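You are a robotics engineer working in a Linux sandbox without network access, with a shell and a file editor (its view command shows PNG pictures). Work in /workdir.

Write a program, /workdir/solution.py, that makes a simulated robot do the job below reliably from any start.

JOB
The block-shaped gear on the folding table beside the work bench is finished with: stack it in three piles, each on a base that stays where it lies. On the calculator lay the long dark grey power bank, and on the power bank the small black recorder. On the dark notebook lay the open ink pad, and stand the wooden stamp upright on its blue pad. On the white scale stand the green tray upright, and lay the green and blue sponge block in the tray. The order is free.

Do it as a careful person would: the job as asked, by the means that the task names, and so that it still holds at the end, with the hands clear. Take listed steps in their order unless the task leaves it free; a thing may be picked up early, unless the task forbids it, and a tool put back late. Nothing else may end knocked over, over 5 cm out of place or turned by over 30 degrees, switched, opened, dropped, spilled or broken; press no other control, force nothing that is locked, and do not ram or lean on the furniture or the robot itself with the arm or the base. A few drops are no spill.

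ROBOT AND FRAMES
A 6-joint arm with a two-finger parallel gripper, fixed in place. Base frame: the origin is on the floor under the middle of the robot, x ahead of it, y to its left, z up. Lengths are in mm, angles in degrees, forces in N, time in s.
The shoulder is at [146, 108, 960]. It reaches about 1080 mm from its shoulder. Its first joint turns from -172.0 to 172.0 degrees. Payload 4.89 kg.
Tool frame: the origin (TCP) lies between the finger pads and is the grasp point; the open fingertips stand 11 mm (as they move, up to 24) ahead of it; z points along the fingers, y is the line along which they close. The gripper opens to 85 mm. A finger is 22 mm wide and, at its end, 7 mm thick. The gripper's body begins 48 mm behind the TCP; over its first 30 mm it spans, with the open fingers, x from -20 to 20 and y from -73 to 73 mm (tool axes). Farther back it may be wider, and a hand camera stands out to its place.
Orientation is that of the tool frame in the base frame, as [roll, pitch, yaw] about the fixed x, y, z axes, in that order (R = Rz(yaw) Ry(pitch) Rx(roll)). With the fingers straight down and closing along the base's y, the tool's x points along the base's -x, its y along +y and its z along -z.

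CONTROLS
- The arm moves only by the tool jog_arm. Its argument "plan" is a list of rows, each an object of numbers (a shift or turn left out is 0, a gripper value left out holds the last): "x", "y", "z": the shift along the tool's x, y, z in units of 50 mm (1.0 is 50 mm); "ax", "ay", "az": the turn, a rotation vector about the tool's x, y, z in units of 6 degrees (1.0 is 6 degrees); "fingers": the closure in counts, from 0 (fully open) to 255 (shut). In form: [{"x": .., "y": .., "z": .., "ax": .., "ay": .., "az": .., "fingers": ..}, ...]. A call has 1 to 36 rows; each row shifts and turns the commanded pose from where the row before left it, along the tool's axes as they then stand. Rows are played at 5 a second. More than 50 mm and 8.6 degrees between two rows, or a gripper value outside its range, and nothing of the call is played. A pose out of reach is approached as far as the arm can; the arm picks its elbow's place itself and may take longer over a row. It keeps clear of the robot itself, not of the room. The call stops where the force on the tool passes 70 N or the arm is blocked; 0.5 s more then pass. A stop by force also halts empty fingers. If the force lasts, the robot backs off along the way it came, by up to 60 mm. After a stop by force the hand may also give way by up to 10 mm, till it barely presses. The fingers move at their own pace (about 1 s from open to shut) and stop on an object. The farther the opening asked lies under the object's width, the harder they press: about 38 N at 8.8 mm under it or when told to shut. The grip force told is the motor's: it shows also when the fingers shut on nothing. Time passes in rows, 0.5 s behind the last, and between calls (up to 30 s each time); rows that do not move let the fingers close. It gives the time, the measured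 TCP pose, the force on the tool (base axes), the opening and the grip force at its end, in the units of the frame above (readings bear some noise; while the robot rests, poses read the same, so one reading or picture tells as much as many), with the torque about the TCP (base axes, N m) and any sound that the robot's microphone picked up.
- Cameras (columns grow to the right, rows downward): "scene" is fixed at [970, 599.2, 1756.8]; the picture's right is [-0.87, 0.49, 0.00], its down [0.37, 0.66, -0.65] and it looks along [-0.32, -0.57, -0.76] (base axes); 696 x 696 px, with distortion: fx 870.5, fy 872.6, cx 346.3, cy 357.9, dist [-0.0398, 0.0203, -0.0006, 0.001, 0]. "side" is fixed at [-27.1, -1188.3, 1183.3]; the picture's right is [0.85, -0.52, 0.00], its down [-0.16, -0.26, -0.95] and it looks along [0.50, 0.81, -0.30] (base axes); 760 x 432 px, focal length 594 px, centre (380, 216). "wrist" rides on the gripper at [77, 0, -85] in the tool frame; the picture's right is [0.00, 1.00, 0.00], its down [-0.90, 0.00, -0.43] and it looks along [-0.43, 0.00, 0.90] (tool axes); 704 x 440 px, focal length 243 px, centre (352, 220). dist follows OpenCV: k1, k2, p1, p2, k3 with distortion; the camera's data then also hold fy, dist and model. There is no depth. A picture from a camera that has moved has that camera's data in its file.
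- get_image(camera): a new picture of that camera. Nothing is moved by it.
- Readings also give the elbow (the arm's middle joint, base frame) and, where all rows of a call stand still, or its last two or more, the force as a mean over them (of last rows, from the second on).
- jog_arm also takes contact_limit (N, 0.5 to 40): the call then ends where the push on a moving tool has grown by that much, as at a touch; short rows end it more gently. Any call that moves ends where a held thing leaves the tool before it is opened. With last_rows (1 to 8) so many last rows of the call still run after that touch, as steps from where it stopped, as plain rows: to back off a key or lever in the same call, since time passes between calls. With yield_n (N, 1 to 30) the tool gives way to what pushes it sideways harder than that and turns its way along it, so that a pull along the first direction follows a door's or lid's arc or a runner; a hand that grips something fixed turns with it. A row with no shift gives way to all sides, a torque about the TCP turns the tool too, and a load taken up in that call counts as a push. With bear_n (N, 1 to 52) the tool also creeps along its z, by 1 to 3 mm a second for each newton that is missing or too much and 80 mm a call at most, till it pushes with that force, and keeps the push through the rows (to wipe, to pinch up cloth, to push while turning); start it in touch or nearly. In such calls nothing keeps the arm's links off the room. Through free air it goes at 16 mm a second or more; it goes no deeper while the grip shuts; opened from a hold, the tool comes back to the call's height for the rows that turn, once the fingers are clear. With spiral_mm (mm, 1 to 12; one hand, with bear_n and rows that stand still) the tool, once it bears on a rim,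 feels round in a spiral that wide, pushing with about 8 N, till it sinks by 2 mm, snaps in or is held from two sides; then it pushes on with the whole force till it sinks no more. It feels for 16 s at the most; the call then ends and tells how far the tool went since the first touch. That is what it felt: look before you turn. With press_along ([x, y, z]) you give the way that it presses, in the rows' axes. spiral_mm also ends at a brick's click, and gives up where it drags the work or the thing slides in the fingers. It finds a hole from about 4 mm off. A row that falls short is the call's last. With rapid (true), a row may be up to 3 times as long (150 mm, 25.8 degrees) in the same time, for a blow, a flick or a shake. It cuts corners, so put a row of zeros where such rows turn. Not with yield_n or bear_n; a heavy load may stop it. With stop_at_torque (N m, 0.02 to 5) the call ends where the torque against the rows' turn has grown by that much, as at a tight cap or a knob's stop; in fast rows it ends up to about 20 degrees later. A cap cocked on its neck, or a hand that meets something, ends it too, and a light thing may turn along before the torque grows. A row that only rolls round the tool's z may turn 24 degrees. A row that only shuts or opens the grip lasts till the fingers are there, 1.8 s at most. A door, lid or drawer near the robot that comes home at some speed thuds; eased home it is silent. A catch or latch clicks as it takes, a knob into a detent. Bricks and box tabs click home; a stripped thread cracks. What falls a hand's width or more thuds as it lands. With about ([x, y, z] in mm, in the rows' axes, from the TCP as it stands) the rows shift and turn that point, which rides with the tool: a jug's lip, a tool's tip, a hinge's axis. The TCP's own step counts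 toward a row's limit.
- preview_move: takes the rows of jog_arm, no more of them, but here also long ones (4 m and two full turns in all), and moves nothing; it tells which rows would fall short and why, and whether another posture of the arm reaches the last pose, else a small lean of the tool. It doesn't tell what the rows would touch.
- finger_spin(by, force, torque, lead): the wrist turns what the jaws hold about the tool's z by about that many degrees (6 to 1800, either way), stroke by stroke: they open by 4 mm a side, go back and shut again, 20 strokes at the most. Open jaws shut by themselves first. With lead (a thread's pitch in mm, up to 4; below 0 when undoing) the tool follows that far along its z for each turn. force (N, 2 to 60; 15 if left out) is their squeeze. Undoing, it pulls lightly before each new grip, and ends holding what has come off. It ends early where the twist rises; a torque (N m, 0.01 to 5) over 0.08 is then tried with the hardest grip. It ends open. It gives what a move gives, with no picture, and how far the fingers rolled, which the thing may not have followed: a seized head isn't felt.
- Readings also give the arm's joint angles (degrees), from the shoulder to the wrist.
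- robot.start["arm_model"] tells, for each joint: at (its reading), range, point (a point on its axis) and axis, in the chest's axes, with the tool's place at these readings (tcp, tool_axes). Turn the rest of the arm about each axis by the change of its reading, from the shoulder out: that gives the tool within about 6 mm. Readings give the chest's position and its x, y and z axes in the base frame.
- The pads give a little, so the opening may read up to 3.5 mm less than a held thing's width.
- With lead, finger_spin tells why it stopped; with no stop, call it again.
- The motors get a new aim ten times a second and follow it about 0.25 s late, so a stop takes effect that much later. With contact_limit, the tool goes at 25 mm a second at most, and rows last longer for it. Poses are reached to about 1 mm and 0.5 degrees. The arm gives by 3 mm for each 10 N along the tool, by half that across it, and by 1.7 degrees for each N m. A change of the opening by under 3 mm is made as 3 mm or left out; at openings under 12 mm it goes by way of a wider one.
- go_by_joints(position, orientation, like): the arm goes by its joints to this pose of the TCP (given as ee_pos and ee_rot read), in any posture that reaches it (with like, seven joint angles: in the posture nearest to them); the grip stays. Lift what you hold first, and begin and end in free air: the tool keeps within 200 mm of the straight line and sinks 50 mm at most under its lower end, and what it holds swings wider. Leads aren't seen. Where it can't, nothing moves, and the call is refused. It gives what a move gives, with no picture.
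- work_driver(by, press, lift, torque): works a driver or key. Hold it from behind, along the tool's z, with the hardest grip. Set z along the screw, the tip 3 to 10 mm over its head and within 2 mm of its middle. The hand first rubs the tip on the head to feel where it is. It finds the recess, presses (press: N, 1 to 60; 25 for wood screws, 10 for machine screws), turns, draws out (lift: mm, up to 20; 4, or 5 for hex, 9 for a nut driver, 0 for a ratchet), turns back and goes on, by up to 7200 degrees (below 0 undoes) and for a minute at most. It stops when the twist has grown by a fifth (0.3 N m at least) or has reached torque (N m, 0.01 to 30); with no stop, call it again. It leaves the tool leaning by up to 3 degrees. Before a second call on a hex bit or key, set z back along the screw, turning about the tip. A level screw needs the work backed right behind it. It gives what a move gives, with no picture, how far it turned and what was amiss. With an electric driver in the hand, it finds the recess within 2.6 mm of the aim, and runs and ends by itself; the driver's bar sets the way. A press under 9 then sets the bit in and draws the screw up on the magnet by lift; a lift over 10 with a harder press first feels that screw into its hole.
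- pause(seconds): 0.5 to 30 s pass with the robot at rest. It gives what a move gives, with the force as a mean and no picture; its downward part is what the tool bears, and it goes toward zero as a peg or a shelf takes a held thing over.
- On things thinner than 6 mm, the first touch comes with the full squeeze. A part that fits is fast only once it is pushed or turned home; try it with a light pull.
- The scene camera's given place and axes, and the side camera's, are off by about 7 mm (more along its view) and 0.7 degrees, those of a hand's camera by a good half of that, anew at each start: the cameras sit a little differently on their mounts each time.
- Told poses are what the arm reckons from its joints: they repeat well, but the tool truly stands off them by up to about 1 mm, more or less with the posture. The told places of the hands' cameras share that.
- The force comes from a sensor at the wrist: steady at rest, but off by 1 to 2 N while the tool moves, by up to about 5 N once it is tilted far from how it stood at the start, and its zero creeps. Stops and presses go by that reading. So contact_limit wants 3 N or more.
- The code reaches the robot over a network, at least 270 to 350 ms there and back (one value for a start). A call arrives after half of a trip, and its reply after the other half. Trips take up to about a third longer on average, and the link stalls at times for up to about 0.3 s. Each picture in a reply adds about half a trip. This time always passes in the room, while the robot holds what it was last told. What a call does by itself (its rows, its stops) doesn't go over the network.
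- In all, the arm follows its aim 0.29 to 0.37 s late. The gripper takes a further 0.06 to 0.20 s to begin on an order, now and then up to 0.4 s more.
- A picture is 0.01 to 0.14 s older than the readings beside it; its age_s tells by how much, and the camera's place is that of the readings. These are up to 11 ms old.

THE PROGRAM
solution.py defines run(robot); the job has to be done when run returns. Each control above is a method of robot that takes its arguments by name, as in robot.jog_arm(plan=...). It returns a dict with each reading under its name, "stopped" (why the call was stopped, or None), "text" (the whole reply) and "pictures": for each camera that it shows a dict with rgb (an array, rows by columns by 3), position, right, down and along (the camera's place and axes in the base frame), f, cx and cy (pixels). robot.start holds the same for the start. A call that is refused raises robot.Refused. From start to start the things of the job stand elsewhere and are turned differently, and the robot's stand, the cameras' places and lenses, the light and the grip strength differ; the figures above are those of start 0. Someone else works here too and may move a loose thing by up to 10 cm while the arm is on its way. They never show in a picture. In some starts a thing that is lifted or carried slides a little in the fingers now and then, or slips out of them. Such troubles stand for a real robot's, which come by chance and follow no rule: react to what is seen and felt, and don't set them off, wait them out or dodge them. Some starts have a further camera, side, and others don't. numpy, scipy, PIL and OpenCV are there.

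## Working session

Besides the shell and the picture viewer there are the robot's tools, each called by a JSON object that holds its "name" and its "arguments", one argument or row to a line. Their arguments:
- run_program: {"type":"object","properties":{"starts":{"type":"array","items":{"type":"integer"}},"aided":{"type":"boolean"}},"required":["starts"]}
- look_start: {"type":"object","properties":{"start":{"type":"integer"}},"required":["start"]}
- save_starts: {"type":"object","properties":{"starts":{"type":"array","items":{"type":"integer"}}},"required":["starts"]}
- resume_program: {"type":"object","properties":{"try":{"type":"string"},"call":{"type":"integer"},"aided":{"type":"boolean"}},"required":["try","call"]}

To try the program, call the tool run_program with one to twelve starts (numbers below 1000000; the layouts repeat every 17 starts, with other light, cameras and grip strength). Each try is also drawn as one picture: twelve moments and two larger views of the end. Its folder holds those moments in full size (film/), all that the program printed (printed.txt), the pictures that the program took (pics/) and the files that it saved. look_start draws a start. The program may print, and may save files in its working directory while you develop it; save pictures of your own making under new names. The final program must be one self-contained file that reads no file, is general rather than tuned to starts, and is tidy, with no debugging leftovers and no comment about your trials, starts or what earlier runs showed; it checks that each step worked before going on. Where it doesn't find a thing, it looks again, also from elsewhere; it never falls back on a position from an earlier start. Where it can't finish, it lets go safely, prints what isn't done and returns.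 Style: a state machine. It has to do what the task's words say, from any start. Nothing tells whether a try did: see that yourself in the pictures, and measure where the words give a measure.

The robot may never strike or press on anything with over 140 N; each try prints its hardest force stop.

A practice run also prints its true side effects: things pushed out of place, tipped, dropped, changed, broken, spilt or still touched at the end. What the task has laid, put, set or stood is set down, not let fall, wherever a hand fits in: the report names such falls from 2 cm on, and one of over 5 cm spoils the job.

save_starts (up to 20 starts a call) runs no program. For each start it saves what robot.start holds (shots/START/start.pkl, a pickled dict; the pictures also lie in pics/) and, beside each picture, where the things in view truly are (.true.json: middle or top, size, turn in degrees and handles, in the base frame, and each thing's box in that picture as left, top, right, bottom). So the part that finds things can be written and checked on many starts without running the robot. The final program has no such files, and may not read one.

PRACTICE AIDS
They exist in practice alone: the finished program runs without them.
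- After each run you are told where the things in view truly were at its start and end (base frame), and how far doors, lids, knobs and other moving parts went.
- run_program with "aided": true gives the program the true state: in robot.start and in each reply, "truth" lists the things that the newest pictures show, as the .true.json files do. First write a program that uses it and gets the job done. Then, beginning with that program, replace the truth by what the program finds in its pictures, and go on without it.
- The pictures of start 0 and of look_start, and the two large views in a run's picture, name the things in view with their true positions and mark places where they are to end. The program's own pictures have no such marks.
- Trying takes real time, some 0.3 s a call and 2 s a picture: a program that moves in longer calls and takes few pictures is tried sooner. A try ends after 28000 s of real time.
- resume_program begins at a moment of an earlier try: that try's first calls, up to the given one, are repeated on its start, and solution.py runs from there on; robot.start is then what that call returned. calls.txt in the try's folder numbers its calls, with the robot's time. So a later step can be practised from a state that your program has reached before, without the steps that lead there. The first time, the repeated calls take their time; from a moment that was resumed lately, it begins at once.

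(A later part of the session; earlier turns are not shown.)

```bash
cd /workdir; for s in 60 62; do dev/ev2.sh runs/024_start$s | grep -a "==\|ink" | cut -c1-130; done; dev/ev2.sh runs/024_start61 | grep -a -v "^taking" | sed -n 2,19p | cut -c1-130; grep -a -c SLIDE runs/024*/out.txt | tr '\n' ' '
```

```text
== runs/024_start60
[CARRY ink] DROP ink pad 0.79
  p41 ink pad True 2 0.63 at [702, 77, 718.0] tilt 0 err [-2, 0.3, 0.5] yaw 0.4 tt 0
[CARRY ink] slip [822.5, 102.5, 763.7]
  p45 ink pad True 2 0.65 at [739, 84, 718.0] tilt 0 err [-1.1, -1.2, 0.5] yaw 0.8 tt 0
== runs/024_start62
[CARRY ink] DROP ink pad 0.58
  p37 ink pad True 2 0.64 at [639, 75, 700.0] tilt 0 err [-0.1, 1.4, -8.5] yaw 0.0 tt 8
[REACH ink] STOP #141 jog 7 {'contact_limit': 6} [611.1, 54.4, 725.4] [179.7, 0.0, 119.0] F [-0.3, 0.5, 2.0] w 85.2 0  in row 7: t
[GRIP ink] FORCE #143 jog 1 69 [611.6, 54.3, 732.2] [-179.3, 0.1, 119.1] F [1.7, 2.2, 18.5] w 63.6 18.7 t 321.6
[CARRY ink] slip [610.2, 54.4, 750.2]
  p41 ink pad True 2 0.70 at [633, 69, 700.0] tilt 0 err [0.6, 1.1, 0.5] yaw -0.3 tt 0
[CARRY power] DROP power bank 0.62
  p9 power bank True 2 0.63 at [604, -71, 709.0] tilt 10 err [-0.4, 0.1, -1.3] yaw 0.2 tt 10
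APPROACH tray None cpu 16
  p15 tray True 2 0.82 at [724, -376, 700.0] tilt 0 err [0.1, -0, -1.5] yaw -0.2 tt 1
[CARRY recorder] DROP recorder 0.61
  p23 recorder True 2 0.65 at [575, -137, 700.0] tilt 0 err [-1.9, 0.1, -8.0] yaw 0.7 tt 16
APPROACH recorder None cpu 31
[SLIDE recorder] STOP #89 jog 14 {'contact_limit': 4} [574.6, -136.8, 765.9] [-179.8, 0.1, 89.7] F [0.3, 1.0, 0.8] w 19.9   in row
  p26 recorder True 2 0.61 at [575, -137, 700.0] tilt 0 err [-1.8, 0.3, -8.0] yaw 1.0 tt 16
APPROACH recorder None cpu 34
[SLIDE recorder] STOP #100 jog 14 {'contact_limit': 4} [575.5, -136.7, 766.5] [179.9, 0.2, -150.2] F [0.3, 0.4, 0.1] w 20.  in row
  p28 recorder True 2 0.60 at [575, -137, 700.0] tilt 0 err [-1.6, -0.1, -8.0] yaw 0.4 tt 16
APPROACH recorder None cpu 38
[SLIDE recorder] STOP #111 jog 14 {'contact_limit': 4} [575.4, -137.0, 766.0] [-180.0, 0.1, 89.9] F [-0.1, -0.1, 0.7] w 19  in row
  p30 recorder True 2 0.61 at [576, -137, 700.0] tilt 0 err [-1.5, 1, -8.0] yaw 1.0 tt 16
APPROACH recorder None cpu 41
[SLIDE recorder] STOP #122 jog 14 {'contact_limit': 4} [575.7, -136.8, 766.5] [-179.8, 0.1, -150.0] F [0.2, 0.5, 1.1] w 19  in row
  p32 recorder True 2 0.70 at [583, -139, 710.0] tilt 20 err [1.3, -0, 1.2] yaw 0.6 tt 16
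runs/024_start59/out.txt:0 runs/024_start60/out.txt:0 runs/024_start61/out.txt:4 runs/024_start62/out.txt:0 runs/024_start63/out.txt:0 runs/024_start64/out.txt:1 
```

```bash
cd /workdir; wc -l dev/p*.py; cat dev/build.sh; grep -n "44, 65" dev/p*.py; grep -n "def slide" -A60 dev/p7_machine.py
```

```text
  118 dev/p1_geometry.py
  203 dev/p2_shapes.py
  276 dev/p3_vision.py
  267 dev/p4_world.py
  104 dev/p5_arm.py
  258 dev/p6_plan.py
  311 dev/p7_machine.py
 1537 total
#!/bin/bash
# build.sh [dev|final] [extra hook files]
cd /workdir; cat dev/p[0-9]_*.py > dev/sol.py
if [ "$1" = dev ]; then shift; cat dev/sol.py dev/hooks.py "$@" > solution.py; fi
if [ "$1" = final ]; then cp dev/sol.py solution.py; fi
awk 'length>100{print "long line " FNR}' dev/sol.py
dev/p4_world.py:26:    Step("recorder", "power bank", rigid((0, -12, 28)), (44, 65), [(0, 0)]),
192:    def slide(self):
193-        """Presses lightly on a thing that the fingers don't fit round and slides it clear."""
194-        way = self.planner.sliding(self.thing)
195-        if way and self.travel(way[0]):
196-            start, shift = way
197-            self.arm.set_opening(SLIDING_OPENING)
198-            self.move(shifted(start, 12 * UP), step=LIFT_STEP, contact_limit=6)
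199-            self.move(shifted(start, -12 * UP), step=TOUCH_STEP, contact_limit=4)
200-            if length(place_of(self.arm.tool - start)) < 10:
201-                self.move(self.arm.tool, step=TOUCH_STEP, bear_n=SLIDING_FORCE)
202-                self.move(shifted(self.arm.tool, shift), step=TOUCH_STEP, bear_n=SLIDING_FORCE)
203-            self.move(shifted(self.arm.tool, 30 * UP), step=LIFT_STEP)
204-        self.thing.missing = True
205-        return State.CHOOSE
206-
207-    def reach(self):
208-        """Lowers the fingers round the thing and makes sure that it is still there."""
209-        self.move(self.stance.tool, step=REACH_STEP, contact_limit=6)
210-        if length(place_of(self.arm.tool - self.stance.tool)) < 4.5:
211-            self.look(self.thing)
212-            miss = inverse(self.arm.tool) @ self.thing.pose @ self.hold.pose
213-            if not self.thing.missing and length(place_of(miss)) < 7:
214-                return State.GRIP
215-        self.failed.append(self.stance.tool)
216-        return State.RELEASE
217-
218-    def grip(self):
219-        """Closes the fingers and checks by their opening what they hold."""
220-        grip, thing = self.hold.grip, self.thing
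221-        self.arm.set_opening(grip.squeeze)
222-        if not self.arm.holding or self.arm.opening > grip.width + 5.5:
223-            self.failed.append(self.stance.tool)
224-            return State.RELEASE
225-        self.room.held = [thing] + self.room.riders(thing)
226-        self.in_hand = [inverse(thing.pose @ self.hold.pose) @ held.pose for held in self.room.held]
227-        self.failed = []
228-        return State.CARRY
229-
230-    def carry(self):
231-        """Carries the thing low to above its goal, with a look at the base on the way."""
232-        for leg in range(5):
233-            terrains = self.planner.surroundings()
234-            _, stance = self.planner.putting(self.hold, self.arm.tool, self.goals(), terrains)
235-            if stance is None or self.step and self.room.things_of(self.step)[1].missing:
236-                if self.step is None:
237-                    break
238-                self.step = None
239-                continue
240-            self.stance = stance
241-            miss = inverse(self.arm.tool) @ stance.tool
242-            if leg and length(place_of(self.arm.tool - stance.tool)[:2]) < 2.5:
243-                if length(turn_of(miss)) < 3:
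244-                    break
245-            path = self.planner.route(stance.tool)
246-            if leg == 0:
247-                self.move(path[0], step=LIFT_STEP)
248-            if self.arm.holding:
249-                self.move(*(path[:-12] if len(path) > 24 else path), step=CARRY_STEP)
250-            if not self.arm.holding:
251-                return State.RELEASE
252-            self.look()
```

```bash
cd /workdir; cat dev/p1_geometry.py dev/p2_shapes.py
```

```text
"""Stacks six things on three bases: the calculator, the notebook and the scale.

The hand camera is calibrated on the fingers, and the things are found by fitting their
shapes to its pictures. Grips and routes are planned on a height map of what was found.
Lengths are in mm, angles in degrees, forces in N. A pose is a 4 x 4 matrix, and a thing's
origin is the middle of its underside.
"""
from collections import Counter, namedtuple
from enum import Enum, auto
from functools import lru_cache
from itertools import product

import cv2
import numpy as np
from scipy.interpolate import interp1d
from scipy.ndimage import maximum_filter1d
from scipy.optimize import linprog
from scipy.sparse import coo_matrix
from scipy.sparse.csgraph import dijkstra
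from scipy.spatial import ConvexHull, KDTree
from scipy.spatial.transform import Rotation, Slerp


# ---------------------------------------------------------------- geometry

UP = np.array([0.0, 0.0, 1.0])


def rigid(at=(0, 0, 0), turn=(0, 0, 0)):
    """The pose with this position and this rotation vector."""
    pose = np.eye(4)
    pose[:3, :3] = Rotation.from_rotvec(turn, degrees=True).as_matrix()
    pose[:3, 3] = at
    return pose


def inverse(pose):
    return np.linalg.inv(pose)


def apply(pose, points):
    """The points moved by a pose, or by each pose of an array of them."""
    turned = np.asarray(points, float) @ np.swapaxes(pose[..., :3, :3], -1, -2)
    return turned + (pose[:3, 3] if pose.ndim == 2 else pose[..., None, :3, 3])


def shifted(pose, by):
    return rigid(by) @ pose


def turned(pose, turn, about):
    return rigid(about, turn) @ shifted(pose, -about)


def place_of(pose):
    return pose[..., :3, 3]


def turn_of(pose):
    return Rotation.from_matrix(pose[:3, :3]).as_rotvec(degrees=True)


def tilt_of(pose):
    return np.degrees(np.arccos(np.clip(pose[2, 2], -1, 1)))


def toppled(pose):
    return tilt_of(pose) > 60


def wrap(angle):
    return (angle + 180) % 360 - 180


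def length(vectors):
    return np.linalg.norm(vectors, axis=-1)


def unit(vectors):
    return vectors / (length(vectors)[..., None] + 1e-9)


def ramp(value, zero, one):
    return np.clip((value - zero) / (one - zero), 0, 1)


def grid(low, high, cell):
    """Points of a level grid that covers a box, as an array of rows by columns by 2."""
    x, y = (np.arange(np.floor(a / cell), np.ceil(b / cell) + 1) * cell for a, b in zip(low, high))
    return np.stack(np.meshgrid(x, y), -1)


def outline(half_x, half_y, radius, z, at=(0, 0), slope=0.0):
    """Points round a rectangle with rounded corners, at height z."""
    steps = 7 if radius > 8 else 4
    angle = np.radians(np.arange(4)[:, None] * 90 + np.linspace(0, 90, steps))
    corner = np.array([[1, 1], [-1, 1], [-1, -1], [1, -1]]) * [half_x - radius, half_y - radius]
    arcs = corner[:, None] + radius * np.stack([np.cos(angle), np.sin(angle)], -1)
    flat = arcs.reshape(-1, 2) + at
    return np.c_[flat, z + slope * flat[:, 1]]


def disc(radius, z, at=(0, 0)):
    angle = np.linspace(0, 2 * np.pi, 16 + int(radius / 3), endpoint=False)
    return np.c_[at[0] + radius * np.cos(angle), at[1] + radius * np.sin(angle), 0 * angle + z]


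def block(x, y, z):
    return np.array(list(product(x, y, z)), float)


def inside(polygon, points):
    """Which points lie within this convex, counter-clockwise polygon."""
    sides = np.roll(polygon, -1, 0) - polygon
    away = points[..., None, :] - polygon
    return (sides[:, 0] * away[..., 1] - sides[:, 1] * away[..., 0] >= 0).all(-1)


# ---------------------------------------------------------------- shapes

YELLOW, DARK, WHITE, GREEN, MOSS, BLUE, SLATE, RED, WOOD, HIDDEN = range(10)
SOLID, MARK, HOLLOW = range(3)
CELL = 2.0

Part = namedtuple("Part", "kind colour points trim", defaults=[()])


def solid(colour, *outlines, trim=()):
    """A convex body spanned by these outlines; its edges may also show the trim's colours."""
    return Part(SOLID, colour, np.vstack(outlines), trim)


def mark(colour, points):
    """A flat patch of another colour on a thing's top."""
    return Part(MARK, colour, points)


def hollow(colour, *outlines):
    """A recess in a thing's top."""
    return Part(HOLLOW, colour, np.vstack(outlines))


WEDGE = 0.054

SHAPES = {
    "fan": [
        solid(WHITE, disc(107, 2), disc(107, 10), disc(50, 30))],
    "scale": [
        solid(WHITE, outline(78, 104.5, 20, 0), outline(85, 110, 20, 15), outline(84, 109, 20, 18)),
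        mark(DARK, disc(9, 19, (55, -86)))],
    "calculator": [
        solid(WHITE, outline(50, 72.5, 8, 0), outline(50, 72.5, 8, 14, slope=WEDGE),
              outline(48, 71, 7, 15.7, slope=WEDGE)),
        mark(RED, outline(8.5, 6, 1, 18.5, (-34, 12.5), WEDGE)),
        mark(BLUE, outline(8.5, 6, 1, 18.5, (9.5, -54.5), WEDGE)),
        mark(DARK, outline(16.7, 3.6, 1, 15.7, (22, 62), WEDGE))],
    "tray": [
        solid(GREEN, outline(62, 47, 14, 0), outline(73, 58, 19, 33.5), outline(73, 58, 19, 35)),
        mark(GREEN, outline(73, 58, 19, 35)),
        hollow(MOSS, outline(61, 46, 12, 4), outline(66.5, 51.5, 14, 35))],
    "ink pad": [
        solid(DARK, outline(54, 35, 3, 0, (0, 36.5)), outline(54, 35, 3, 8.5, (0, 36.5))),
        solid(DARK, outline(54, 36, 3, 0, (0, -36)), outline(54, 36, 3, 16, (0, -36))),
        hollow(DARK, outline(51, 33, 2, 4, (0, 35)), outline(51, 33, 2, 9, (0, 35))),
        hollow(DARK, outline(51, 33, 2, 14, (0, -36)), outline(51, 33, 2, 17, (0, -36))),
        mark(BLUE, outline(49.5, 31, 1, 13.5, (0, -36)))],
    "notebook": [
        solid(DARK, outline(74.5, 105, 4, 0, (2.5, 0)), outline(74.5, 105, 4, 12, (2.5, 0)))],
    "power bank": [
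        solid(DARK, outline(35.5, 79, 4, 0), outline(38.5, 82, 7, 4.5), outline(38.5, 82, 7, 23),
              outline(34, 77.5, 4, 28)),
        mark(WHITE, outline(5.8, 6.8, 1, 28, (8.3, 59)))],
    "recorder": [
        solid(DARK, outline(27.5, 42.5, 3, 0), outline(29.5, 44.5, 4.5, 3),
              outline(29.5, 44.5, 4.5, 26), outline(27, 41, 3, 30)),
        mark(WHITE, outline(9.2, 17.2, 1, 30, (16, -24)))],
    "sponge": [
        solid(SLATE, outline(32, 47, 7, 0), outline(32, 47, 7, 24.5)),
        solid(MOSS, outline(32, 47, 7, 24.5), outline(32, 47, 7, 31))],
    "stamp": [
        solid(WOOD, outline(25.7, 12.4, 1, 0), outline(25.7, 12.4, 1, 16), trim=(WHITE, RED)),
        solid(WOOD, disc(6.3, 16), disc(6.3, 34)),
        solid(WOOD, disc(6.3, 34), disc(14.3, 55), disc(12, 65), disc(4, 68))],
}

BUTTONS = {"scale": (55, -86, 19), "power bank": (25, 59, 28)}

# Turns from upright: those in which a thing may lie after a fall, and those in which it may be
# let go on the way back to upright. From its slant the recorder sinks onto its underside.
OTHER_RESTS = {"stamp": [(90, 0, 0), (0, 90, 0)], "recorder": [(0, 90, 0), (0, -90, 0)]}
HALFWAY_UP = {"stamp": [(90, 0, 0)], "recorder": [(0, 48, 0), (0, -48, 0)]}


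def corners_of(parts):
    return np.vstack([part.points for part in parts])


def cloud(parts, spacing):
    """Points throughout the shape, about that far apart."""
    share = np.linspace(0, 1, 7)[:, None, None, None]
    points = np.vstack([(share * part.points[:, None] + (1 - share) * part.points).reshape(-1, 3)
                        for part in parts])
    return points[np.unique(np.rint(points / spacing), return_index=True, axis=0)[1]]


def relief(parts, pose):
    """Grid points that the shape covers, with its lowest and highest z: (xy, low, high)."""
    corners = apply(pose, corners_of(parts))[:, :2]
    flat = grid(corners.min(0), corners.max(0), CELL).reshape(-1, 2)
    low, high = np.full(len(flat), np.inf), np.full(len(flat), -np.inf)
    for part in parts:
        if part.kind == MARK:
            continue
        planes = ConvexHull(apply(pose, part.points)).equations
        rise = np.where(abs(planes[:, 2]) < 1e-6, 1e-6, planes[:, 2])
        z = -(flat @ planes[:, :2].T + planes[:, 3]) / rise
        enters, leaves = z[:, rise < 0].max(1), z[:, rise > 0].min(1)
        hit = enters < leaves
        if part.kind == SOLID:
            low[hit], high[hit] = np.minimum(low, enters)[hit], np.maximum(high, leaves)[hit]
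        elif tilt_of(pose) < 45:
            high[hit] = np.minimum(high, enters)[hit]
    covered = low < high
    return flat[covered], low[covered], high[covered]


class Terrain:
    """A height map of the table and of the things on it."""

    EXTENT = 1400

    def __init__(self, heights):
        self.heights = heights

    @classmethod
    def of(cls, things, table_top):
        terrain = cls(np.full((int(2 * cls.EXTENT / CELL),) * 2, table_top, np.float32))
        for thing in things:
            flat, _, high = relief(thing.parts, thing.pose)
            np.maximum.at(terrain.heights, terrain.cells(flat), high)
        return terrain

    def cells(self, points):
        index = np.rint((points[..., :2] + self.EXTENT) / CELL).astype(int)
        index = np.clip(index, 0, len(self.heights) - 1)
        return index[..., 0], index[..., 1]

    def under(self, points):
        return self.heights[self.cells(points)]

    def gap(self, points):
        """How far the lowest-lying of these points is above the terrain."""
        return (points[..., 2] - self.under(points)).min(-1)

    def widened(self, margin):
        size = 2 * int(margin / CELL) + 1
        brush = cv2.getStructuringElement(cv2.MORPH_ELLIPSE, (size, size))
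        return Terrain(cv2.dilate(self.heights, brush))

    def settle(self, parts, pose):
        """The pose in which the shape comes to rest when it is let down from this one."""
        flat, low, high = relief(parts, pose)
        middle = np.average(np.c_[flat, low], 0, weights=high - low)
        away = flat - middle[:2]
        lack = self.under(middle[:2] + 0.9 * away) - low
        some = slice(None, None, 1 + len(flat) // 700)
        plane = linprog([1, 0, 0], -np.c_[np.ones(len(flat)), away][some], -lack[some],
                        bounds=[(None, None), (-1, 1), (-1, 1)]).x
        turn = np.degrees(np.arctan([plane[2], -plane[1], 0]))
        return shifted(turned(pose, turn, middle), plane[0] * UP)


# ---------------------------------------------------------------- the hand

FULL_OPENING = 85.1


def tip_reach(opening):
    """How far the fingertips stand ahead of the TCP at this opening."""
    return np.sqrt(57.15 ** 2 - (opening / 2 - 5.3) ** 2) - 32.4


def pad_shapes(opening):
    """The two finger pads in the tool frame."""
    plate = outline(11, 18.75, 3.5, 0, (0, tip_reach(opening) - 18.75))[:, [0, 2, 1]]
    return [solid(DARK, *(plate + (0, side * (opening / 2 + y), 0) for y in (0, 7)))
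            for side in (-1, 1)]


def linkage_shapes(opening):
    """The palm and the links behind the pads."""
    inner, tip = opening / 2, tip_reach(opening)
    parts = [solid(DARK, block((-15, 15), (-15, 15), [-50]), block((-15, 15), (-30, 30), [-75]))]
    for side in (-1, 1):
        def slab(half_x, y, z):
            return block((-half_x, half_x), side * np.array(y), z)
        parts += [solid(DARK, slab(8, [inner + 7], [tip - 8]),
                        slab(8, [inner + 7, inner + 13], [tip - 16, tip - 45])),
                  solid(DARK, slab(20, [inner + 7, inner + 17], [tip - 42, tip - 50]),
                        slab(20, [5, 20], [-80])),
                  solid(DARK, slab(14, [inner + 10, inner + 34], [tip - 46]),
                        slab(14, [25, 70], [-90]))]
    return parts


HOUSINGS = [solid(DARK, block((40, 100), (-25, 25), (-110, -70))),
            solid(DARK, block((-57, -35), (-25, 25), (-118, -80))),
            solid(DARK, block((-40, 40), (-40, 40), (-190, -95)))]

HAND_HULL = corners_of(HOUSINGS + linkage_shapes(FULL_OPENING))


@lru_cache
def hand_points(opening, spacing):
    """Points all over the hand in the tool frame, densest at the fingers' ends."""
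    pads, links = pad_shapes(opening), linkage_shapes(opening)
    fingers = cloud(pads + links, spacing / 4)
    return np.vstack([fingers[fingers[:, 2] > tip_reach(opening) - 20],
                      cloud(pads + links + HOUSINGS, spacing)])
```

```bash
cd /workdir; cat dev/p3_vision.py
```

```text
# ---------------------------------------------------------------- pictures

Rim = namedtuple("Rim", "points pixels normals colours alike")


def classify(rgb):
    """How well each pixel fits each colour, from 0 to 1, in the order of the colours."""
    smooth = cv2.GaussianBlur(rgb.astype(np.float32) / 255, (0, 0), 0.8)
    hsv = cv2.cvtColor(smooth, cv2.COLOR_RGB2HSV)
    hue, sat, val = cv2.split(hsv)
    hue = np.where(hue > 320, hue - 360, hue)

    def band(a, b, c, d):
        return np.minimum(ramp(hue, a, b), ramp(hue, d, c))

    yellow = band(30, 36, 58, 68) * ramp(sat, 0.28, 0.42) * ramp(val, 0.2, 0.35)
    green = band(70, 95, 175, 195) * ramp(sat, 0.12, 0.25) * ramp(val, 0.08, 0.16)
    blue = band(195, 208, 235, 250) * ramp(sat, 0.3, 0.45) * ramp(val, 0.2, 0.35)
    slate = band(180, 200, 245, 270) * ramp(sat, 0.08, 0.22) * ramp(val, 0.12, 0.25)
    red = band(-30, -15, 8, 18) * ramp(sat, 0.2, 0.35) * ramp(val, 0.35, 0.5)
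    white = ramp(sat, 0.38, 0.26) * ramp(val, 0.5, 0.75) * (1 - green)
    shaded = band(30, 36, 58, 68) * ramp(sat, 0.5, 0.7) * ramp(val, 0.1, 0.18)
    dark = (ramp(sat * val, 0.28, 0.16) * ramp(val, 0.9, 0.6)
            * (1 - green) * (1 - blue) * (1 - shaded))
    table = yellow * ramp(sat, 0.4, 0.5) > 0.5
    table_hue, table_sat, table_val = np.median(hsv[table], 0) if table.any() else (44, 0.6, 0.8)
    wood = (ramp(table_hue - hue - 7 * sat / table_sat, -1, 3) * ramp(hue, -10, 10)
            * ramp(sat, 0.05, 0.14) * ramp(val, 0.2, 0.35))
    bright = val / table_val
    colours = (yellow * (1 - wood), dark, white, green * ramp(bright, 0.1, 0.6),
               green * ramp(bright, 0.9, 0.65), blue, slate, red, wood)
    return np.array(colours, np.float32)


def sample(image, pixels):
    """The image's values at these pixels, an array of rows by columns by 2."""
    return cv2.remap(image, pixels.astype(np.float32), None, cv2.INTER_LINEAR)


def label_at(labels, pixels):
    index = np.rint(np.clip(pixels, 0, np.array(labels.shape[::-1]) - 1)).astype(int)
    return labels[index[..., 1], index[..., 0]]


def explained(backdrop, pixels, normals):
    """Which of these pixels lie on an edge that the backdrop has by itself."""
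    before, at, after = (label_at(backdrop, pixels + by * normals) for by in (-2.5, 0, 2.5))
    return (before != at) | (at != after)


class View:
    """A picture with its camera's pose and the colours of its pixels."""

    def __init__(self, picture, mount=np.eye(4), tool=None, opening=FULL_OPENING):
        told = rigid(picture["position"])
        axes = np.stack([picture[name] for name in ("right", "down", "along")], 1)
        told[:3, :3] = Rotation.from_matrix(axes).as_matrix()
        self.camera = told @ mount
        self.to_camera, self.eye = inverse(self.camera), place_of(self.camera)
        self.focus = np.array([picture["f"], picture.get("fy", picture["f"])])
        self.middle = np.array([picture["cx"], picture["cy"]]) - 0.5
        rgb = np.asarray(picture["rgb"])
        self.colours = classify(rgb)
        lab = cv2.cvtColor(rgb.astype(np.float32) / 255, cv2.COLOR_RGB2Lab)
        self.lab = cv2.GaussianBlur(lab, (0, 0), 0.7)
        self.blank = np.full(rgb.shape[:2], HIDDEN, np.uint8)
        self.blank[2:-2, 2:-2] = DARK
        if tool is not None:
            self.paint(self.blank, pad_shapes(opening) + linkage_shapes(opening), tool, HIDDEN)

    def project(self, points):
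        local = apply(self.to_camera, points)
        return local[..., :2] / np.maximum(local[..., 2:], 1) * self.focus + self.middle

    def pixels_for(self, millimetres, pose):
        """How many pixels that length spans at this pose, but no fewer than edges need."""
        return max(2.5, millimetres * self.focus[0] / length(place_of(pose) - self.eye))

    def in_front(self, points):
        """Corners of what remains of a convex body once all behind the lens is cut off."""
        depth = apply(self.to_camera, points)[:, 2:] - 10
        ahead = depth[:, 0] > 0
        share = depth[ahead, None] / (depth[ahead, None] - depth[~ahead])
        cuts = points[ahead, None] * (1 - share) + points[~ahead] * share
        return np.vstack([points[ahead], cuts.reshape(-1, 3)])

    def paint(self, labels, parts, pose, colour=None):
        """Draws the parts into a picture of labels; what is hidden gets a small margin."""
        for part in parts:
            points = self.in_front(apply(pose, part.points))
            if len(points):
                polygon = cv2.convexHull(np.rint(self.project(points)).astype(np.int32))
                cv2.fillConvexPoly(labels, polygon, part.colour if colour is None else colour)
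                if colour == HIDDEN:
                    cv2.polylines(labels, [polygon], True, HIDDEN, 5)

    def contour(self, corners):
        """A convex body's outline: its polygon, and points and normals all along it."""
        pixels = self.project(corners)
        hull = cv2.convexHull(pixels.astype(np.float32), returnPoints=False)[:, 0]
        following = np.roll(hull, -1)
        sides = pixels[following] - pixels[hull]
        spans = length(sides) + 1e-6
        ends = np.cumsum(spans)
        along = np.linspace(0, ends[-1], int(np.clip(ends[-1] / 4, 8, 160)), False)
        side = np.searchsorted(ends, along, "right")
        share = ((ends[side] - along) / spans[side])[:, None]
        points = corners[hull[side]] * share + corners[following[side]] * (1 - share)
        return pixels[hull], points, unit(sides[side][:, ::-1] * [1, -1])

    def rim(self, parts, pose, backdrop):
        """The points of the shape's outline that should show, and their share of all."""
        facing = unit(self.eye - place_of(pose)) @ pose[:3, 2] > 0.3
        parts = [part for part in parts if part.kind == SOLID or part.kind == MARK and facing]
        contours = [self.contour(apply(pose, part.points)) for part in parts]
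        body_colours = [part.colour for part in parts if part.kind == SOLID]
        pieces = []
        for part, (own, points, normals) in zip(parts, contours):
            pixels, free = self.project(points), np.ones(len(points), bool)
            for other, (polygon, _, _) in zip(parts, contours):
                if polygon is not own and part.kind == other.kind == SOLID:
                    free &= ~inside(polygon, pixels + 1.5 * normals)
            colours = np.zeros((len(points), len(self.colours)), bool)
            colours[:, [*body_colours, *part.trim] if part.kind == SOLID else part.colour] = True
            alike = np.isin(label_at(backdrop, pixels + 2 * normals), body_colours)
            alike &= part.kind == SOLID
            pieces.append([column[free] for column in (points, pixels, normals, colours, alike)])
        whole = Rim(*map(np.concatenate, zip(*pieces)))
        shown = label_at(backdrop, whole.pixels) != HIDDEN
        return Rim(*(column[shown] for column in whole)), shown.mean()

    def edges(self, rim, span, backdrop):
        """The best edge within span pixels across each point of the rim: (offset, strength)."""
        steps = np.arange(-round(span) - 3, round(span) + 3.5, 0.5)
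        lines = rim.pixels[:, None] + steps[:, None] * rim.normals[:, None]
        lab = sample(self.lab, lines)
        fits = np.zeros(lines.shape[:2], np.float32)
        for colour in np.flatnonzero(rim.colours.any(0)):
            fits = np.maximum(fits, sample(self.colours[colour], lines) * rim.colours[:, [colour]])
        contrast = length(lab[:, 7:-3] - lab[:, 3:-7])
        peak = np.zeros(contrast.shape, bool)
        middle = contrast[:, 1:-1]
        peak[:, 1:-1] = (middle >= contrast[:, :-2]) & (middle > contrast[:, 2:])
        inner, outer = fits[:, :-10], abs(fits[:, 10:] - rim.alike[:, None])
        strength = peak * contrast / (contrast + 6) * (0.3 + 0.7 * inner) * (1 - 0.6 * outer)
        strength *= 1 - 0.7 * explained(backdrop, lines[:, 5:-5], rim.normals[:, None])
        offsets = steps[5:-5]
        best = np.argmax(strength * np.exp(-0.5 * (offsets / span) ** 2), 1)
        best, rows = np.clip(best, 1, len(offsets) - 2), np.arange(len(best))
        before, at, after = (contrast[rows, best + k] for k in (-1, 0, 1))
        between = np.clip((after - before) / (2 * (2 * at - before - after) + 1e-6), -1, 1)
        return offsets[best] + between / 2, strength[rows, best]


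# ---------------------------------------------------------------- fitting shapes

# A sight is a view with its backdrop: the colours expected behind the thing that is sought.
Sight = namedtuple("Sight", "view backdrop")

# How far a fit may shift along and turn about each axis of the base frame.
FLAT = np.array([20, 20, 1e-3, 1e-3, 1e-3, 15])
LOOSE = np.array([20, 20, 10, 10, 10, 15])
UNTURNED = np.array([5, 5, 5, 1e-3, 1e-3, 1e-3])

WIDE, NARROW = (18, 12, 8, 5), (8, 5, 3, 2, 1)


def fit(parts, pose, sights, freedom, spans):
    """Moves the pose till the shape's outline lies on edges, sought in narrowing spans."""
    moved = np.zeros(6)
    for span in spans:
        slopes, offsets, strengths = [np.zeros((0, 6))], [[]], [[]]
        for view, backdrop in sights:
            rim, _ = view.rim(parts, pose, backdrop)
            if len(rim.points):
                shifts = view.project(rim.points[:, None] + np.eye(3)) - rim.pixels[:, None]
                across = (shifts * rim.normals[:, None]).sum(2)
                turning = np.radians(np.cross(rim.points - place_of(pose), across))
                offset, strength = view.edges(rim, view.pixels_for(span, pose), backdrop)
                slopes.append(np.c_[across, turning])
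                offsets.append(offset)
                strengths.append(strength)
        slopes, offsets, strengths = map(np.concatenate, (slopes, offsets, strengths))
        step, scale = np.zeros(6), sights[0].view.pixels_for(span, pose)
        for _ in range(4):
            weighted = slopes.T * strengths / (1 + ((offsets - slopes @ step) / scale) ** 2)
            step = np.linalg.solve(weighted @ slopes + np.diag(freedom ** -2.0),
                                   weighted @ offsets - moved * freedom ** -2.0)
            scale = max(scale / 2, 0.7)
        pose = shifted(turned(pose, step[3:], place_of(pose)), step[:3])
        moved += step
    return pose


def support(parts, pose, sights):
    """How well edges bear the pose out, from 0 to 1, and the best share of it in sight."""
    found, sought, best_share = 0.0, 3.0, 0.0
    for view, backdrop in sights:
        rim, share = view.rim(parts, pose, backdrop)
        if len(rim.points):
            span = view.pixels_for(1.5, pose)
            offsets, strength = view.edges(rim, 1.5 * span, backdrop)
            faint = rim.alike | explained(backdrop, rim.pixels, rim.normals)
            weights = np.where(faint, 0.25, 1)
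            found += weights @ (strength * np.exp(-0.5 * (offsets / span) ** 2))
            sought += weights.sum()
            best_share = max(best_share, share)
    return found / sought, best_share


def measure_mount(pictures, tool):
    """The hand camera's shift on its mount, from where it sees the open finger pads."""
    brightest = np.max([picture["rgb"] for picture in pictures], 0)
    view = View({**pictures[0], "rgb": brightest})
    view.colours[DARK] = ramp(view.lab[..., 0], 60, 35)
    seen_at = tool
    for spans in ((10, 7, 5, 3), (2, 1, 1)):
        backdrop = np.full_like(view.blank, YELLOW)
        view.paint(backdrop, linkage_shapes(FULL_OPENING), seen_at, HIDDEN)
        seen_at = fit(pad_shapes(FULL_OPENING), seen_at, [Sight(view, backdrop)], UNTURNED, spans)
    return view.to_camera @ tool @ inverse(seen_at) @ view.camera


def overhead(sights, flat, z, colour):
    """A colour's map on a level grid: positive where it is seen and not accounted for."""
    points = np.dstack([flat, np.full(flat.shape[:2], z)])
    total, weights = 0.0, 1e-4
    for view, backdrop in sights:
        pixels = view.project(points)
        behind = label_at(backdrop, pixels)
        weight = (behind != HIDDEN) * unit(view.eye - points)[..., 2] ** 6
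        value = sample(view.colours[colour], pixels) - 0.4
        total += weight * np.where(behind == colour, np.minimum(value, 0), value)
        weights += weight
    return (total / weights).astype(np.float32)


def stencils(parts, pose, cell):
    """Weights for each colour of the shape as seen from above, with a negative ring round it."""
    half = int(length(apply(pose, corners_of(parts))[:, :2]).max() / cell) + 5
    labels = np.full((2 * half + 1,) * 2, HIDDEN, np.uint8)
    drawn = [part for part in parts if part.kind == SOLID or part.kind == MARK and pose[2, 2] > 0.9]
    for part in sorted(drawn, key=lambda part: (part.kind, apply(pose, part.points)[:, 2].max())):
        polygon = np.rint(apply(pose, part.points)[:, :2] / cell * 0.95 + half).astype(np.int32)
        cv2.fillConvexPoly(labels, cv2.convexHull(polygon), part.colour)
    body = (labels != HIDDEN).astype(np.uint8)
    ring = cv2.dilate(body, np.ones((7, 7))) - cv2.dilate(body, np.ones((3, 3)))
    areas = Counter(labels[labels != HIDDEN].tolist())
    weights = {colour: (labels == colour) / np.sqrt(area * body.sum())
               for colour, area in areas.items()}
    weights[max(areas, key=areas.get)] -= 0.7 * ring / ring.sum()
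    return weights


def likely_poses(parts, rest, sights, flat, level, allowed):
    """Poses at which the colours match the shape best, lying that way up at that level."""
    cell = flat[0, 1, 0] - flat[0, 0, 0]
    corners = apply(rest, corners_of(parts))
    rest = shifted(rest, -(corners.min(0) + corners.max(0)) / 2)
    height = np.ptp(corners[:, 2])
    maps = {part.colour: overhead(sights, flat, level + min(height, 30), part.colour)
            for part in parts}
    lyings = [rigid(turn=yaw * UP) @ rest for yaw in range(0, 360, 12)]
    match = np.array([sum(cv2.filter2D(maps[colour], -1, weights, borderType=cv2.BORDER_CONSTANT)
                          for colour, weights in stencils(parts, lying, cell).items())
                      for lying in lyings])
    match[:, ~allowed] = -1
    poses = []
    for _ in range(4):
        turn, row, column = np.unravel_index(match.argmax(), match.shape)
        poses.append(shifted(lyings[turn], (*flat[row, column], level + height / 2)))
        for near in np.arange(turn - 2, turn + 3) % len(lyings):
            match[near, length(flat - flat[row, column]) < 25] = -1
    return poses
```

```bash
cd /workdir; cat dev/p4_world.py dev/p5_arm.py
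```

```text
# ---------------------------------------------------------------- the job

# A grip closes along the thing's y, turned by one of the yaws. The pads hold at (out, height),
# depth behind their tips and slanted like the faces they hold. The tool may lean about the
# closing line, slide along the pads and be drawn back. squeeze is the opening asked to hold.
Grip = namedtuple("Grip", "yaws out height depth slant width squeeze openings leans slides backs")

GRIPS = {
    "power bank": [Grip([90], 0, 17, 11, 0, 78, 68, [85], [0, 15, 30], [0, 15], [0, 4, 8])],
    "recorder": [Grip([90], 0, 18, 11, 0, 60, 50, [76, 69], [0, 15, 30], [0, 15], [0, 4, 9]),
                 Grip([90, 270], -20, 15, 11, 90, 30, 20, [56, 44], [0, 15], [0, 15], [0, 4])],
    "sponge": [Grip([90], 0, 20, 8, 0, 52, 46, [77, 69], [0, 15, 30], [0, 12], [0, 4, 7])],
    "ink pad": [Grip([0], -35.5, 11, 5, 0, 72.5, 62, [85, 81], [0], [0, 12, 24], [0])],
    "stamp": [Grip(range(0, 180, 30), 0, 55, 17, 0, 28, 18, [52, 40], [0, 20, 45, 60, 70], [0],
                   [0, 4, 8])],
    "tray": [Grip([0, 180], 51, 24, 11, -10, 3, 0, [26, 16], [0, 15], [0, 20], [0, 5]),
             Grip([90, 270], 66, 24, 11, -10, 3, 0, [26, 16], [0, 15], [0, 15], [0, 5])],
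}

# The thing goes onto the seat, a pose on its base, at one of the offsets, and is to lie
# within the area, given by its half sizes.
Step = namedtuple("Step", "thing base seat area offsets")

STEPS = [
    Step("power bank", "calculator", rigid((0, 0, 15.7), (3.1, 0, 0)), (55, 102), [(0, 0)]),
    Step("recorder", "power bank", rigid((0, -12, 28)), (44, 65), [(0, 0)]),
    Step("sponge", "tray", rigid((0, 0, 4)), (68, 53), [(0, 0)]),
    Step("ink pad", "notebook", rigid((2.5, 0, 12)), (85, 112),
         list(product((0, -14, 14), (0, -14, 14, -28, 28)))),
    Step("stamp", "ink pad", rigid((0, -36, 14)), (49, 30.5), [(0, 0), (-14, 0), (14, 0)]),
    Step("tray", "scale", rigid((0, 18, 18)), (88, 88), [(0, 0)]),
]


def slack(step, on_seat):
    """How far within the area the thing stays at this pose, given from the seat."""
    corners = apply(on_seat, corners_of(SHAPES[step.thing]))
    return (step.area - abs(corners[:, :2])).min()


# ---------------------------------------------------------------- the room

CLEAR, CERTAIN, LIKELY, UNLIKELY = 0.7, 0.55, 0.36, 0.27
CLEARLY_BETTER = 0.16
CLOSE_LOOK = 330
LEVELS = (0, 18, 36)
FAN_HEAD_HEIGHT, FAN_HEAD_RADIUS = 265, 142

Finding = namedtuple("Finding", "support share pose")


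def merit(finding):
    return finding.support * ramp(finding.share, 0.2, 0.5)


class Table:
    """The yellow table top: a rectangle that is found in pictures."""

    def __init__(self, views, top):
        cell = 5.0
        flat = grid((0, -1300), (1400, 1300), cell)
        sights = [Sight(view, view.blank) for view in views]
        yellow = (overhead(sights, flat, top, YELLOW) > 0.1).astype(np.uint8)
        yellow = cv2.morphologyEx(yellow, cv2.MORPH_OPEN, np.ones((3, 3)))
        _, patches = cv2.connectedComponents(cv2.dilate(yellow, np.ones((9, 9))))
        nearness = yellow * ramp(length(flat), 1300, 700)
        patch = np.bincount(patches.ravel(), nearness.ravel()).argmax()
        middle, size, yaw = cv2.minAreaRect(flat[(patches == patch) & (yellow > 0)].astype("f4"))
        self.top, self.half = top, np.array(size) / 2
        self.pose = rigid((*middle, top), yaw * UP)
        self.parts = [solid(YELLOW, block(*np.outer(self.half, (-1, 1)), [0]))]

    def margin(self, points):
        """How far these points are within the table's edge."""
        local = (points[..., :2] - self.pose[:2, 3]) @ self.pose[:2, :2]
        return (self.half - abs(local)).min(-1)

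    def grid(self, cell):
        corners = apply(self.pose, corners_of(self.parts))[:, :2]
        return grid(corners.min(0) - 100, corners.max(0) + 100, cell)


class Thing:
    """A thing's last pose, from how near and how well it was seen, and if it has gone since."""

    def __init__(self, name):
        self.name, self.parts = name, SHAPES[name]
        self.pose, self.seen_from, self.support, self.missing = None, np.inf, 1.0, True

    @property
    def corners(self):
        return apply(self.pose, corners_of(self.parts))

    @property
    def middle(self):
        return (self.corners.min(0) + self.corners.max(0)) / 2

    def carries(self, other):
        """Whether the other thing lies on this one."""
        footprint = cv2.convexHull(self.corners[:, :2].astype(np.float32))[:, 0]
        return (other.corners[:, 2].min() > self.corners[:, 2].min() + 2
                and inside(footprint, other.middle[:2]))


class Room:
    """The table and the things on it, as the pictures show them."""

    def __init__(self, table):
        self.table, self.held = table, []
        self.things = {name: Thing(name) for name in SHAPES}

    def others(self, *things):
        """All things with a known pose but these."""
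        return [other for other in self.things.values()
                if other.pose is not None and other not in things]

    def things_of(self, step):
        return self.things[step.thing], self.things[step.base]

    def is_done(self, step):
        thing, base = self.things_of(step)
        if thing.missing or base.missing:
            return False
        on_seat = inverse(base.pose @ step.seat) @ thing.pose
        return slack(step, on_seat) > 0 and tilt_of(on_seat) < 8 and abs(on_seat[2, 3]) < 7

    def riders(self, thing):
        if thing.pose is None:
            return []
        return [other for other in self.others(thing, *self.held) if thing.carries(other)]

    def terrain(self, *without):
        return Terrain.of(self.others(*without, *self.held), self.table.top)

    def fan_head(self):
        fan = self.things["fan"].pose
        return None if fan is None else place_of(fan) + FAN_HEAD_HEIGHT * UP

    def sights(self, thing, views, top):
        """The views with their backdrops for a thing whose top is at about that height."""
        others = [other for other in self.others(thing) if not other.missing]
        others.sort(key=lambda other: other.corners[:, 2].max())
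        sights = []
        for view in views:
            backdrop = view.blank.copy()
            view.paint(backdrop, self.table.parts, self.table.pose)
            for other in others:
                hides = other in self.held or other.corners[:, 2].max() > top + 5
                view.paint(backdrop, other.parts, other.pose, HIDDEN if hides else None)
            backdrop[view.blank == HIDDEN] = HIDDEN
            sights.append(Sight(view, backdrop))
        return sights

    def judge(self, thing, pose, views, freedom, spans):
        """Fits the thing to the views, beginning at this pose."""
        sights = self.sights(thing, views, apply(pose, corners_of(thing.parts))[:, 2].max())
        pose = fit(thing.parts, pose, sights, freedom, spans)
        return Finding(*support(thing.parts, pose, sights), pose)

    def polish(self, thing, finding, views, margin):
        """This finding, unless a fit that begins a little aside beats it by the margin."""
        if finding.support > CLEAR:
            return finding
        pose, swing = finding.pose, np.degrees(22 / length(corners_of(thing.parts)[:, :2]).max())
        starts = [shifted(pose, by) for by in disc(9, 0)[::3]]
        starts += [turned(pose, share * swing * UP, place_of(pose)) for share in (-1, 1, 2)]
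        rivals = [self.judge(thing, start, views, FLAT, NARROW) for start in starts]
        return max([finding] + rivals,
                   key=lambda one: one.support * one.share + margin * (one is finding))

    def note(self, thing, finding, views):
        """Takes the pose as the thing's; if it has moved, its riders have gone with it."""
        pose = finding.pose
        if thing.pose is not None and length(place_of(pose) - place_of(thing.pose)) > 12:
            for rider in self.riders(thing):
                rider.pose, rider.seen_from = pose @ inverse(thing.pose) @ rider.pose, np.inf
        thing.pose, thing.support, thing.missing = pose, finding.support, False
        thing.seen_from = min(length(view.eye - thing.middle) for view in views)

    def candidates(self, thing, views, near):
        """Groups of rough poses for the thing: upright, on its base, and other ways up."""
        flat, sights = self.table.grid(4.0), self.sights(thing, views, np.inf)
        allowed = self.table.margin(flat) > 0
        if near:
            allowed &= length(flat - thing.middle[:2]) < 150
        for level in self.table.top + np.array(LEVELS):
            yield likely_poses(thing.parts, rigid(), sights, flat, level, allowed)
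        for step in STEPS:
            base = self.things[step.base]
            if step.thing == thing.name and not base.missing:
                yield [base.pose @ step.seat @ rigid(turn=yaw * UP) for yaw in range(0, 360, 30)]
        for turn, level in product(OTHER_RESTS.get(thing.name, []), LEVELS[:2]):
            rest = rigid(turn=turn)
            yield likely_poses(thing.parts, rest, sights, flat, self.table.top + level, allowed)

    def search(self, thing, views, near):
        """The best finding of the thing near its last place or all over the table."""
        terrain = self.terrain(thing, *self.riders(thing))

        def at_rest(pose):
            for spans in (WIDE, NARROW):
                finding = self.judge(thing, terrain.settle(thing.parts, pose), views, FLAT, spans)
                pose = finding.pose
            on_table = self.table.margin(apply(pose, corners_of(thing.parts)).mean(0)) > 0
            return finding._replace(support=finding.support * on_table)

        findings = [at_rest(thing.pose)] if near else []
        for poses in self.candidates(thing, views, near):
            findings += map(at_rest, poses)
            findings.sort(key=merit, reverse=True)
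            if merit(findings[0]) > CERTAIN and not toppled(findings[0].pose):
                break
        best = self.polish(thing, findings[0], views, 0)
        if near and len(views) > 1 and (best.support < CERTAIN or tilt_of(best.pose) > 5):
            for start in findings[:3]:
                leaning = self.judge(thing, start.pose, views, LOOSE, WIDE + NARROW)
                if length(leaning.pose[2, :3] - start.pose[2, :3]) > 0.07:
                    best = max(best, leaning._replace(support=leaning.support - 0.04), key=merit)
        return best

    def find(self, thing, views, near):
        """Seeks the thing and notes where it is, or may be; tells how sure that is."""
        best = self.search(thing, views, near)
        thing.missing = True
        if merit(best) > LIKELY:
            self.note(thing, best, views)
        elif thing.pose is None or not near and merit(best) > UNLIKELY:
            thing.pose = best.pose
        return merit(best)

    def refit(self, thing, view):
        """The finding of the thing close to where it is thought to be."""
        finding = self.judge(thing, thing.pose, [view], FLAT, NARROW)
        rough = CLOSE_LOOK < thing.seen_from < np.inf
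        return self.polish(thing, finding, [view], 0 if rough else CLEARLY_BETTER)

    def confirm(self, thing, view):
        """Checks that the thing is where it was, and follows it if it is seen to have moved."""
        finding = self.refit(thing, view)
        if finding.support < CERTAIN:
            rival = self.search(thing, [view], near=True)
            if merit(rival) > max(finding.support + CLEARLY_BETTER, LIKELY):
                finding = rival
        thing.missing = True
        if finding.support > np.clip(0.7 * thing.support, 0.8 * UNLIKELY, UNLIKELY):
            self.note(thing, finding, [view])

    def update(self, view, focus=None):
        """Confirms the thing in focus and checks each other thing that the view shows well."""
        if focus and not focus.missing:
            self.confirm(focus, view)
        for thing in sorted(self.others(focus, *self.held), key=lambda thing: -thing.middle[2]):
            sightline = view.eye - thing.middle
            if thing.missing or length(sightline) > 420 or unit(sightline)[2] < 0.72:
                continue
            before = self.judge(thing, thing.pose, [view], FLAT, ())
            if before.share < 0.45:
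                continue
            after = self.refit(thing, view)
            clearer = (after.share > 0.7 and length(sightline) < thing.seen_from
                       and (after.support > 0.8 * thing.support or thing.seen_from > CLOSE_LOOK))
            if after.support > LIKELY and (clearer or after.support > before.support + 0.25):
                self.note(thing, after, [view])
            elif after.support < UNLIKELY * ramp(after.share, 0, 0.7) and not self.riders(thing):
                thing.missing = True


# ---------------------------------------------------------------- the arm

DOWN = rigid(turn=(0, 180, 0))
CAMERA_ON_TOOL = np.array([77.0, 0.0, -85.0])

Posture = namedtuple("Posture", "heading reach roll bend wrist")


def tool_poses(coordinates):
    """Tool poses from rows of x, y, z, yaw and the lean about x and y."""
    rows = np.reshape(coordinates, (-1, 6))
    yaw = Rotation.from_rotvec(rows[:, 3:4] * UP, degrees=True)
    lean = Rotation.from_rotvec(np.c_[rows[:, 4:], np.zeros(len(rows))], degrees=True)
    poses = np.tile(np.eye(4), (len(rows), 1, 1))
    poses[:, :3, :3], poses[:, :3, 3] = (lean * yaw).as_matrix() @ DOWN[:3, :3], rows[:, :3]
    return poses.reshape(*np.shape(coordinates)[:-1], 4, 4)


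def evenly(spans):
    """The times at which these spans begin and end, and even ticks at most 1 apart."""
    times = np.r_[0, np.cumsum(spans + 1e-6)]
    return times, np.linspace(0, times[-1], int(times[-1]) + 2)


def paced(poses, step):
    """Evenly spaced poses along a line of them, at most a step or 7 degrees apart."""
    places, turns = place_of(poses), Rotation.from_matrix(poses[:, :3, :3])
    angles = np.degrees((turns[1:] * turns[:-1].inv()).magnitude())
    times, ticks = evenly(np.maximum(length(np.diff(places, axis=0)) / step, angles / 7))
    return list(map(rigid, interp1d(times, places, axis=0)(ticks),
                    Slerp(times, turns)(ticks).as_rotvec(degrees=True)))


class Arm:
    """Moves the robot and keeps its latest readings."""

    def __init__(self, robot):
        self.robot, self.reading = robot, robot.start
        self.shoulder = np.add(robot.start["chest position"], robot.start["arm_model"]["point"][0])

    @property
    def tool(self):
        turn = Rotation.from_euler("xyz", self.reading["ee_rot"], degrees=True)
        return rigid(self.reading["ee_pos"], turn.as_rotvec(degrees=True))

    @property
    def opening(self):
        return min(self.reading["width"], FULL_OPENING)

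    def posture(self, tools):
        """How the arm stands for these tool poses, with points along its wrist."""
        axis = tools[..., :3, 2]
        centre = place_of(tools) - 242 * axis
        out = centre - self.shoulder
        heading = (np.arctan2(out[..., 1], out[..., 0])
                   - np.arcsin(np.minimum(134 / length(out[..., :2]), 1)))
        left = np.stack([-np.sin(heading), np.cos(heading), 0 * heading], -1)
        link = unit(np.cross(left, axis))
        joint = centre + 100 * link
        roll = np.arctan2((link * tools[..., :3, 1]).sum(-1), (link * tools[..., :3, 0]).sum(-1))
        wrist = [centre + 60 * axis, centre, centre - 50 * axis]
        wrist += [joint - offset * left for offset in (0, 65, 127, 160)]
        return Posture(np.degrees(heading), length(joint - 134 * left - self.shoulder),
                       np.degrees(roll), abs((axis * left).sum(-1)), np.stack(wrist, -2))

    def coordinates(self, tool):
        """The inverse of tool_poses, with the yaw that the last joint reaches."""
        sine = np.cross(-UP, tool[:3, 2])
        lean = unit(sine) * np.degrees(np.arctan2(length(sine), -tool[2, 2]))
        yaw = turn_of(rigid(turn=-lean) @ tool @ DOWN)[2]
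        heading = self.posture(tool).heading
        return np.array([*place_of(tool), heading + wrap(yaw - heading), *lean[:2]])

    def move(self, *poses, step, **options):
        """Moves through these poses, a step a row; tells whether nothing stopped the arm."""
        poses, rows = paced(np.array([self.tool, *poses]), step), []
        for before, after in zip(poses, poses[1:]):
            change = inverse(before) @ after
            values = np.r_[place_of(change) / 50, turn_of(change) / 6].tolist()
            rows.append(dict(zip(("x", "y", "z", "ax", "ay", "az"), values)))
        return all(self.jog(rows[first:first + 36], **options) for first in range(0, len(rows), 36))

    def jog(self, rows, **options):
        try:
            self.reading = self.robot.jog_arm(plan=rows, **options)
        except self.robot.Refused as refusal:
            print("A move was refused:", refusal)
            return False
        return not self.reading["stopped"]

    def set_opening(self, opening):
        if abs(opening - self.opening) > 0.8:
            self.jog([{"fingers": round(255 * (1 - opening / FULL_OPENING))}])

    @property
    def holding(self):
        """Whether the fingers press on something that is between them."""
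        return (self.reading["grasp_force"] > 1.5 and self.opening > 1.2
                and "left the tool" not in (self.reading["stopped"] or ""))

    def picture(self):
        return self.robot.get_image(camera="wrist")["pictures"]["wrist"]
```

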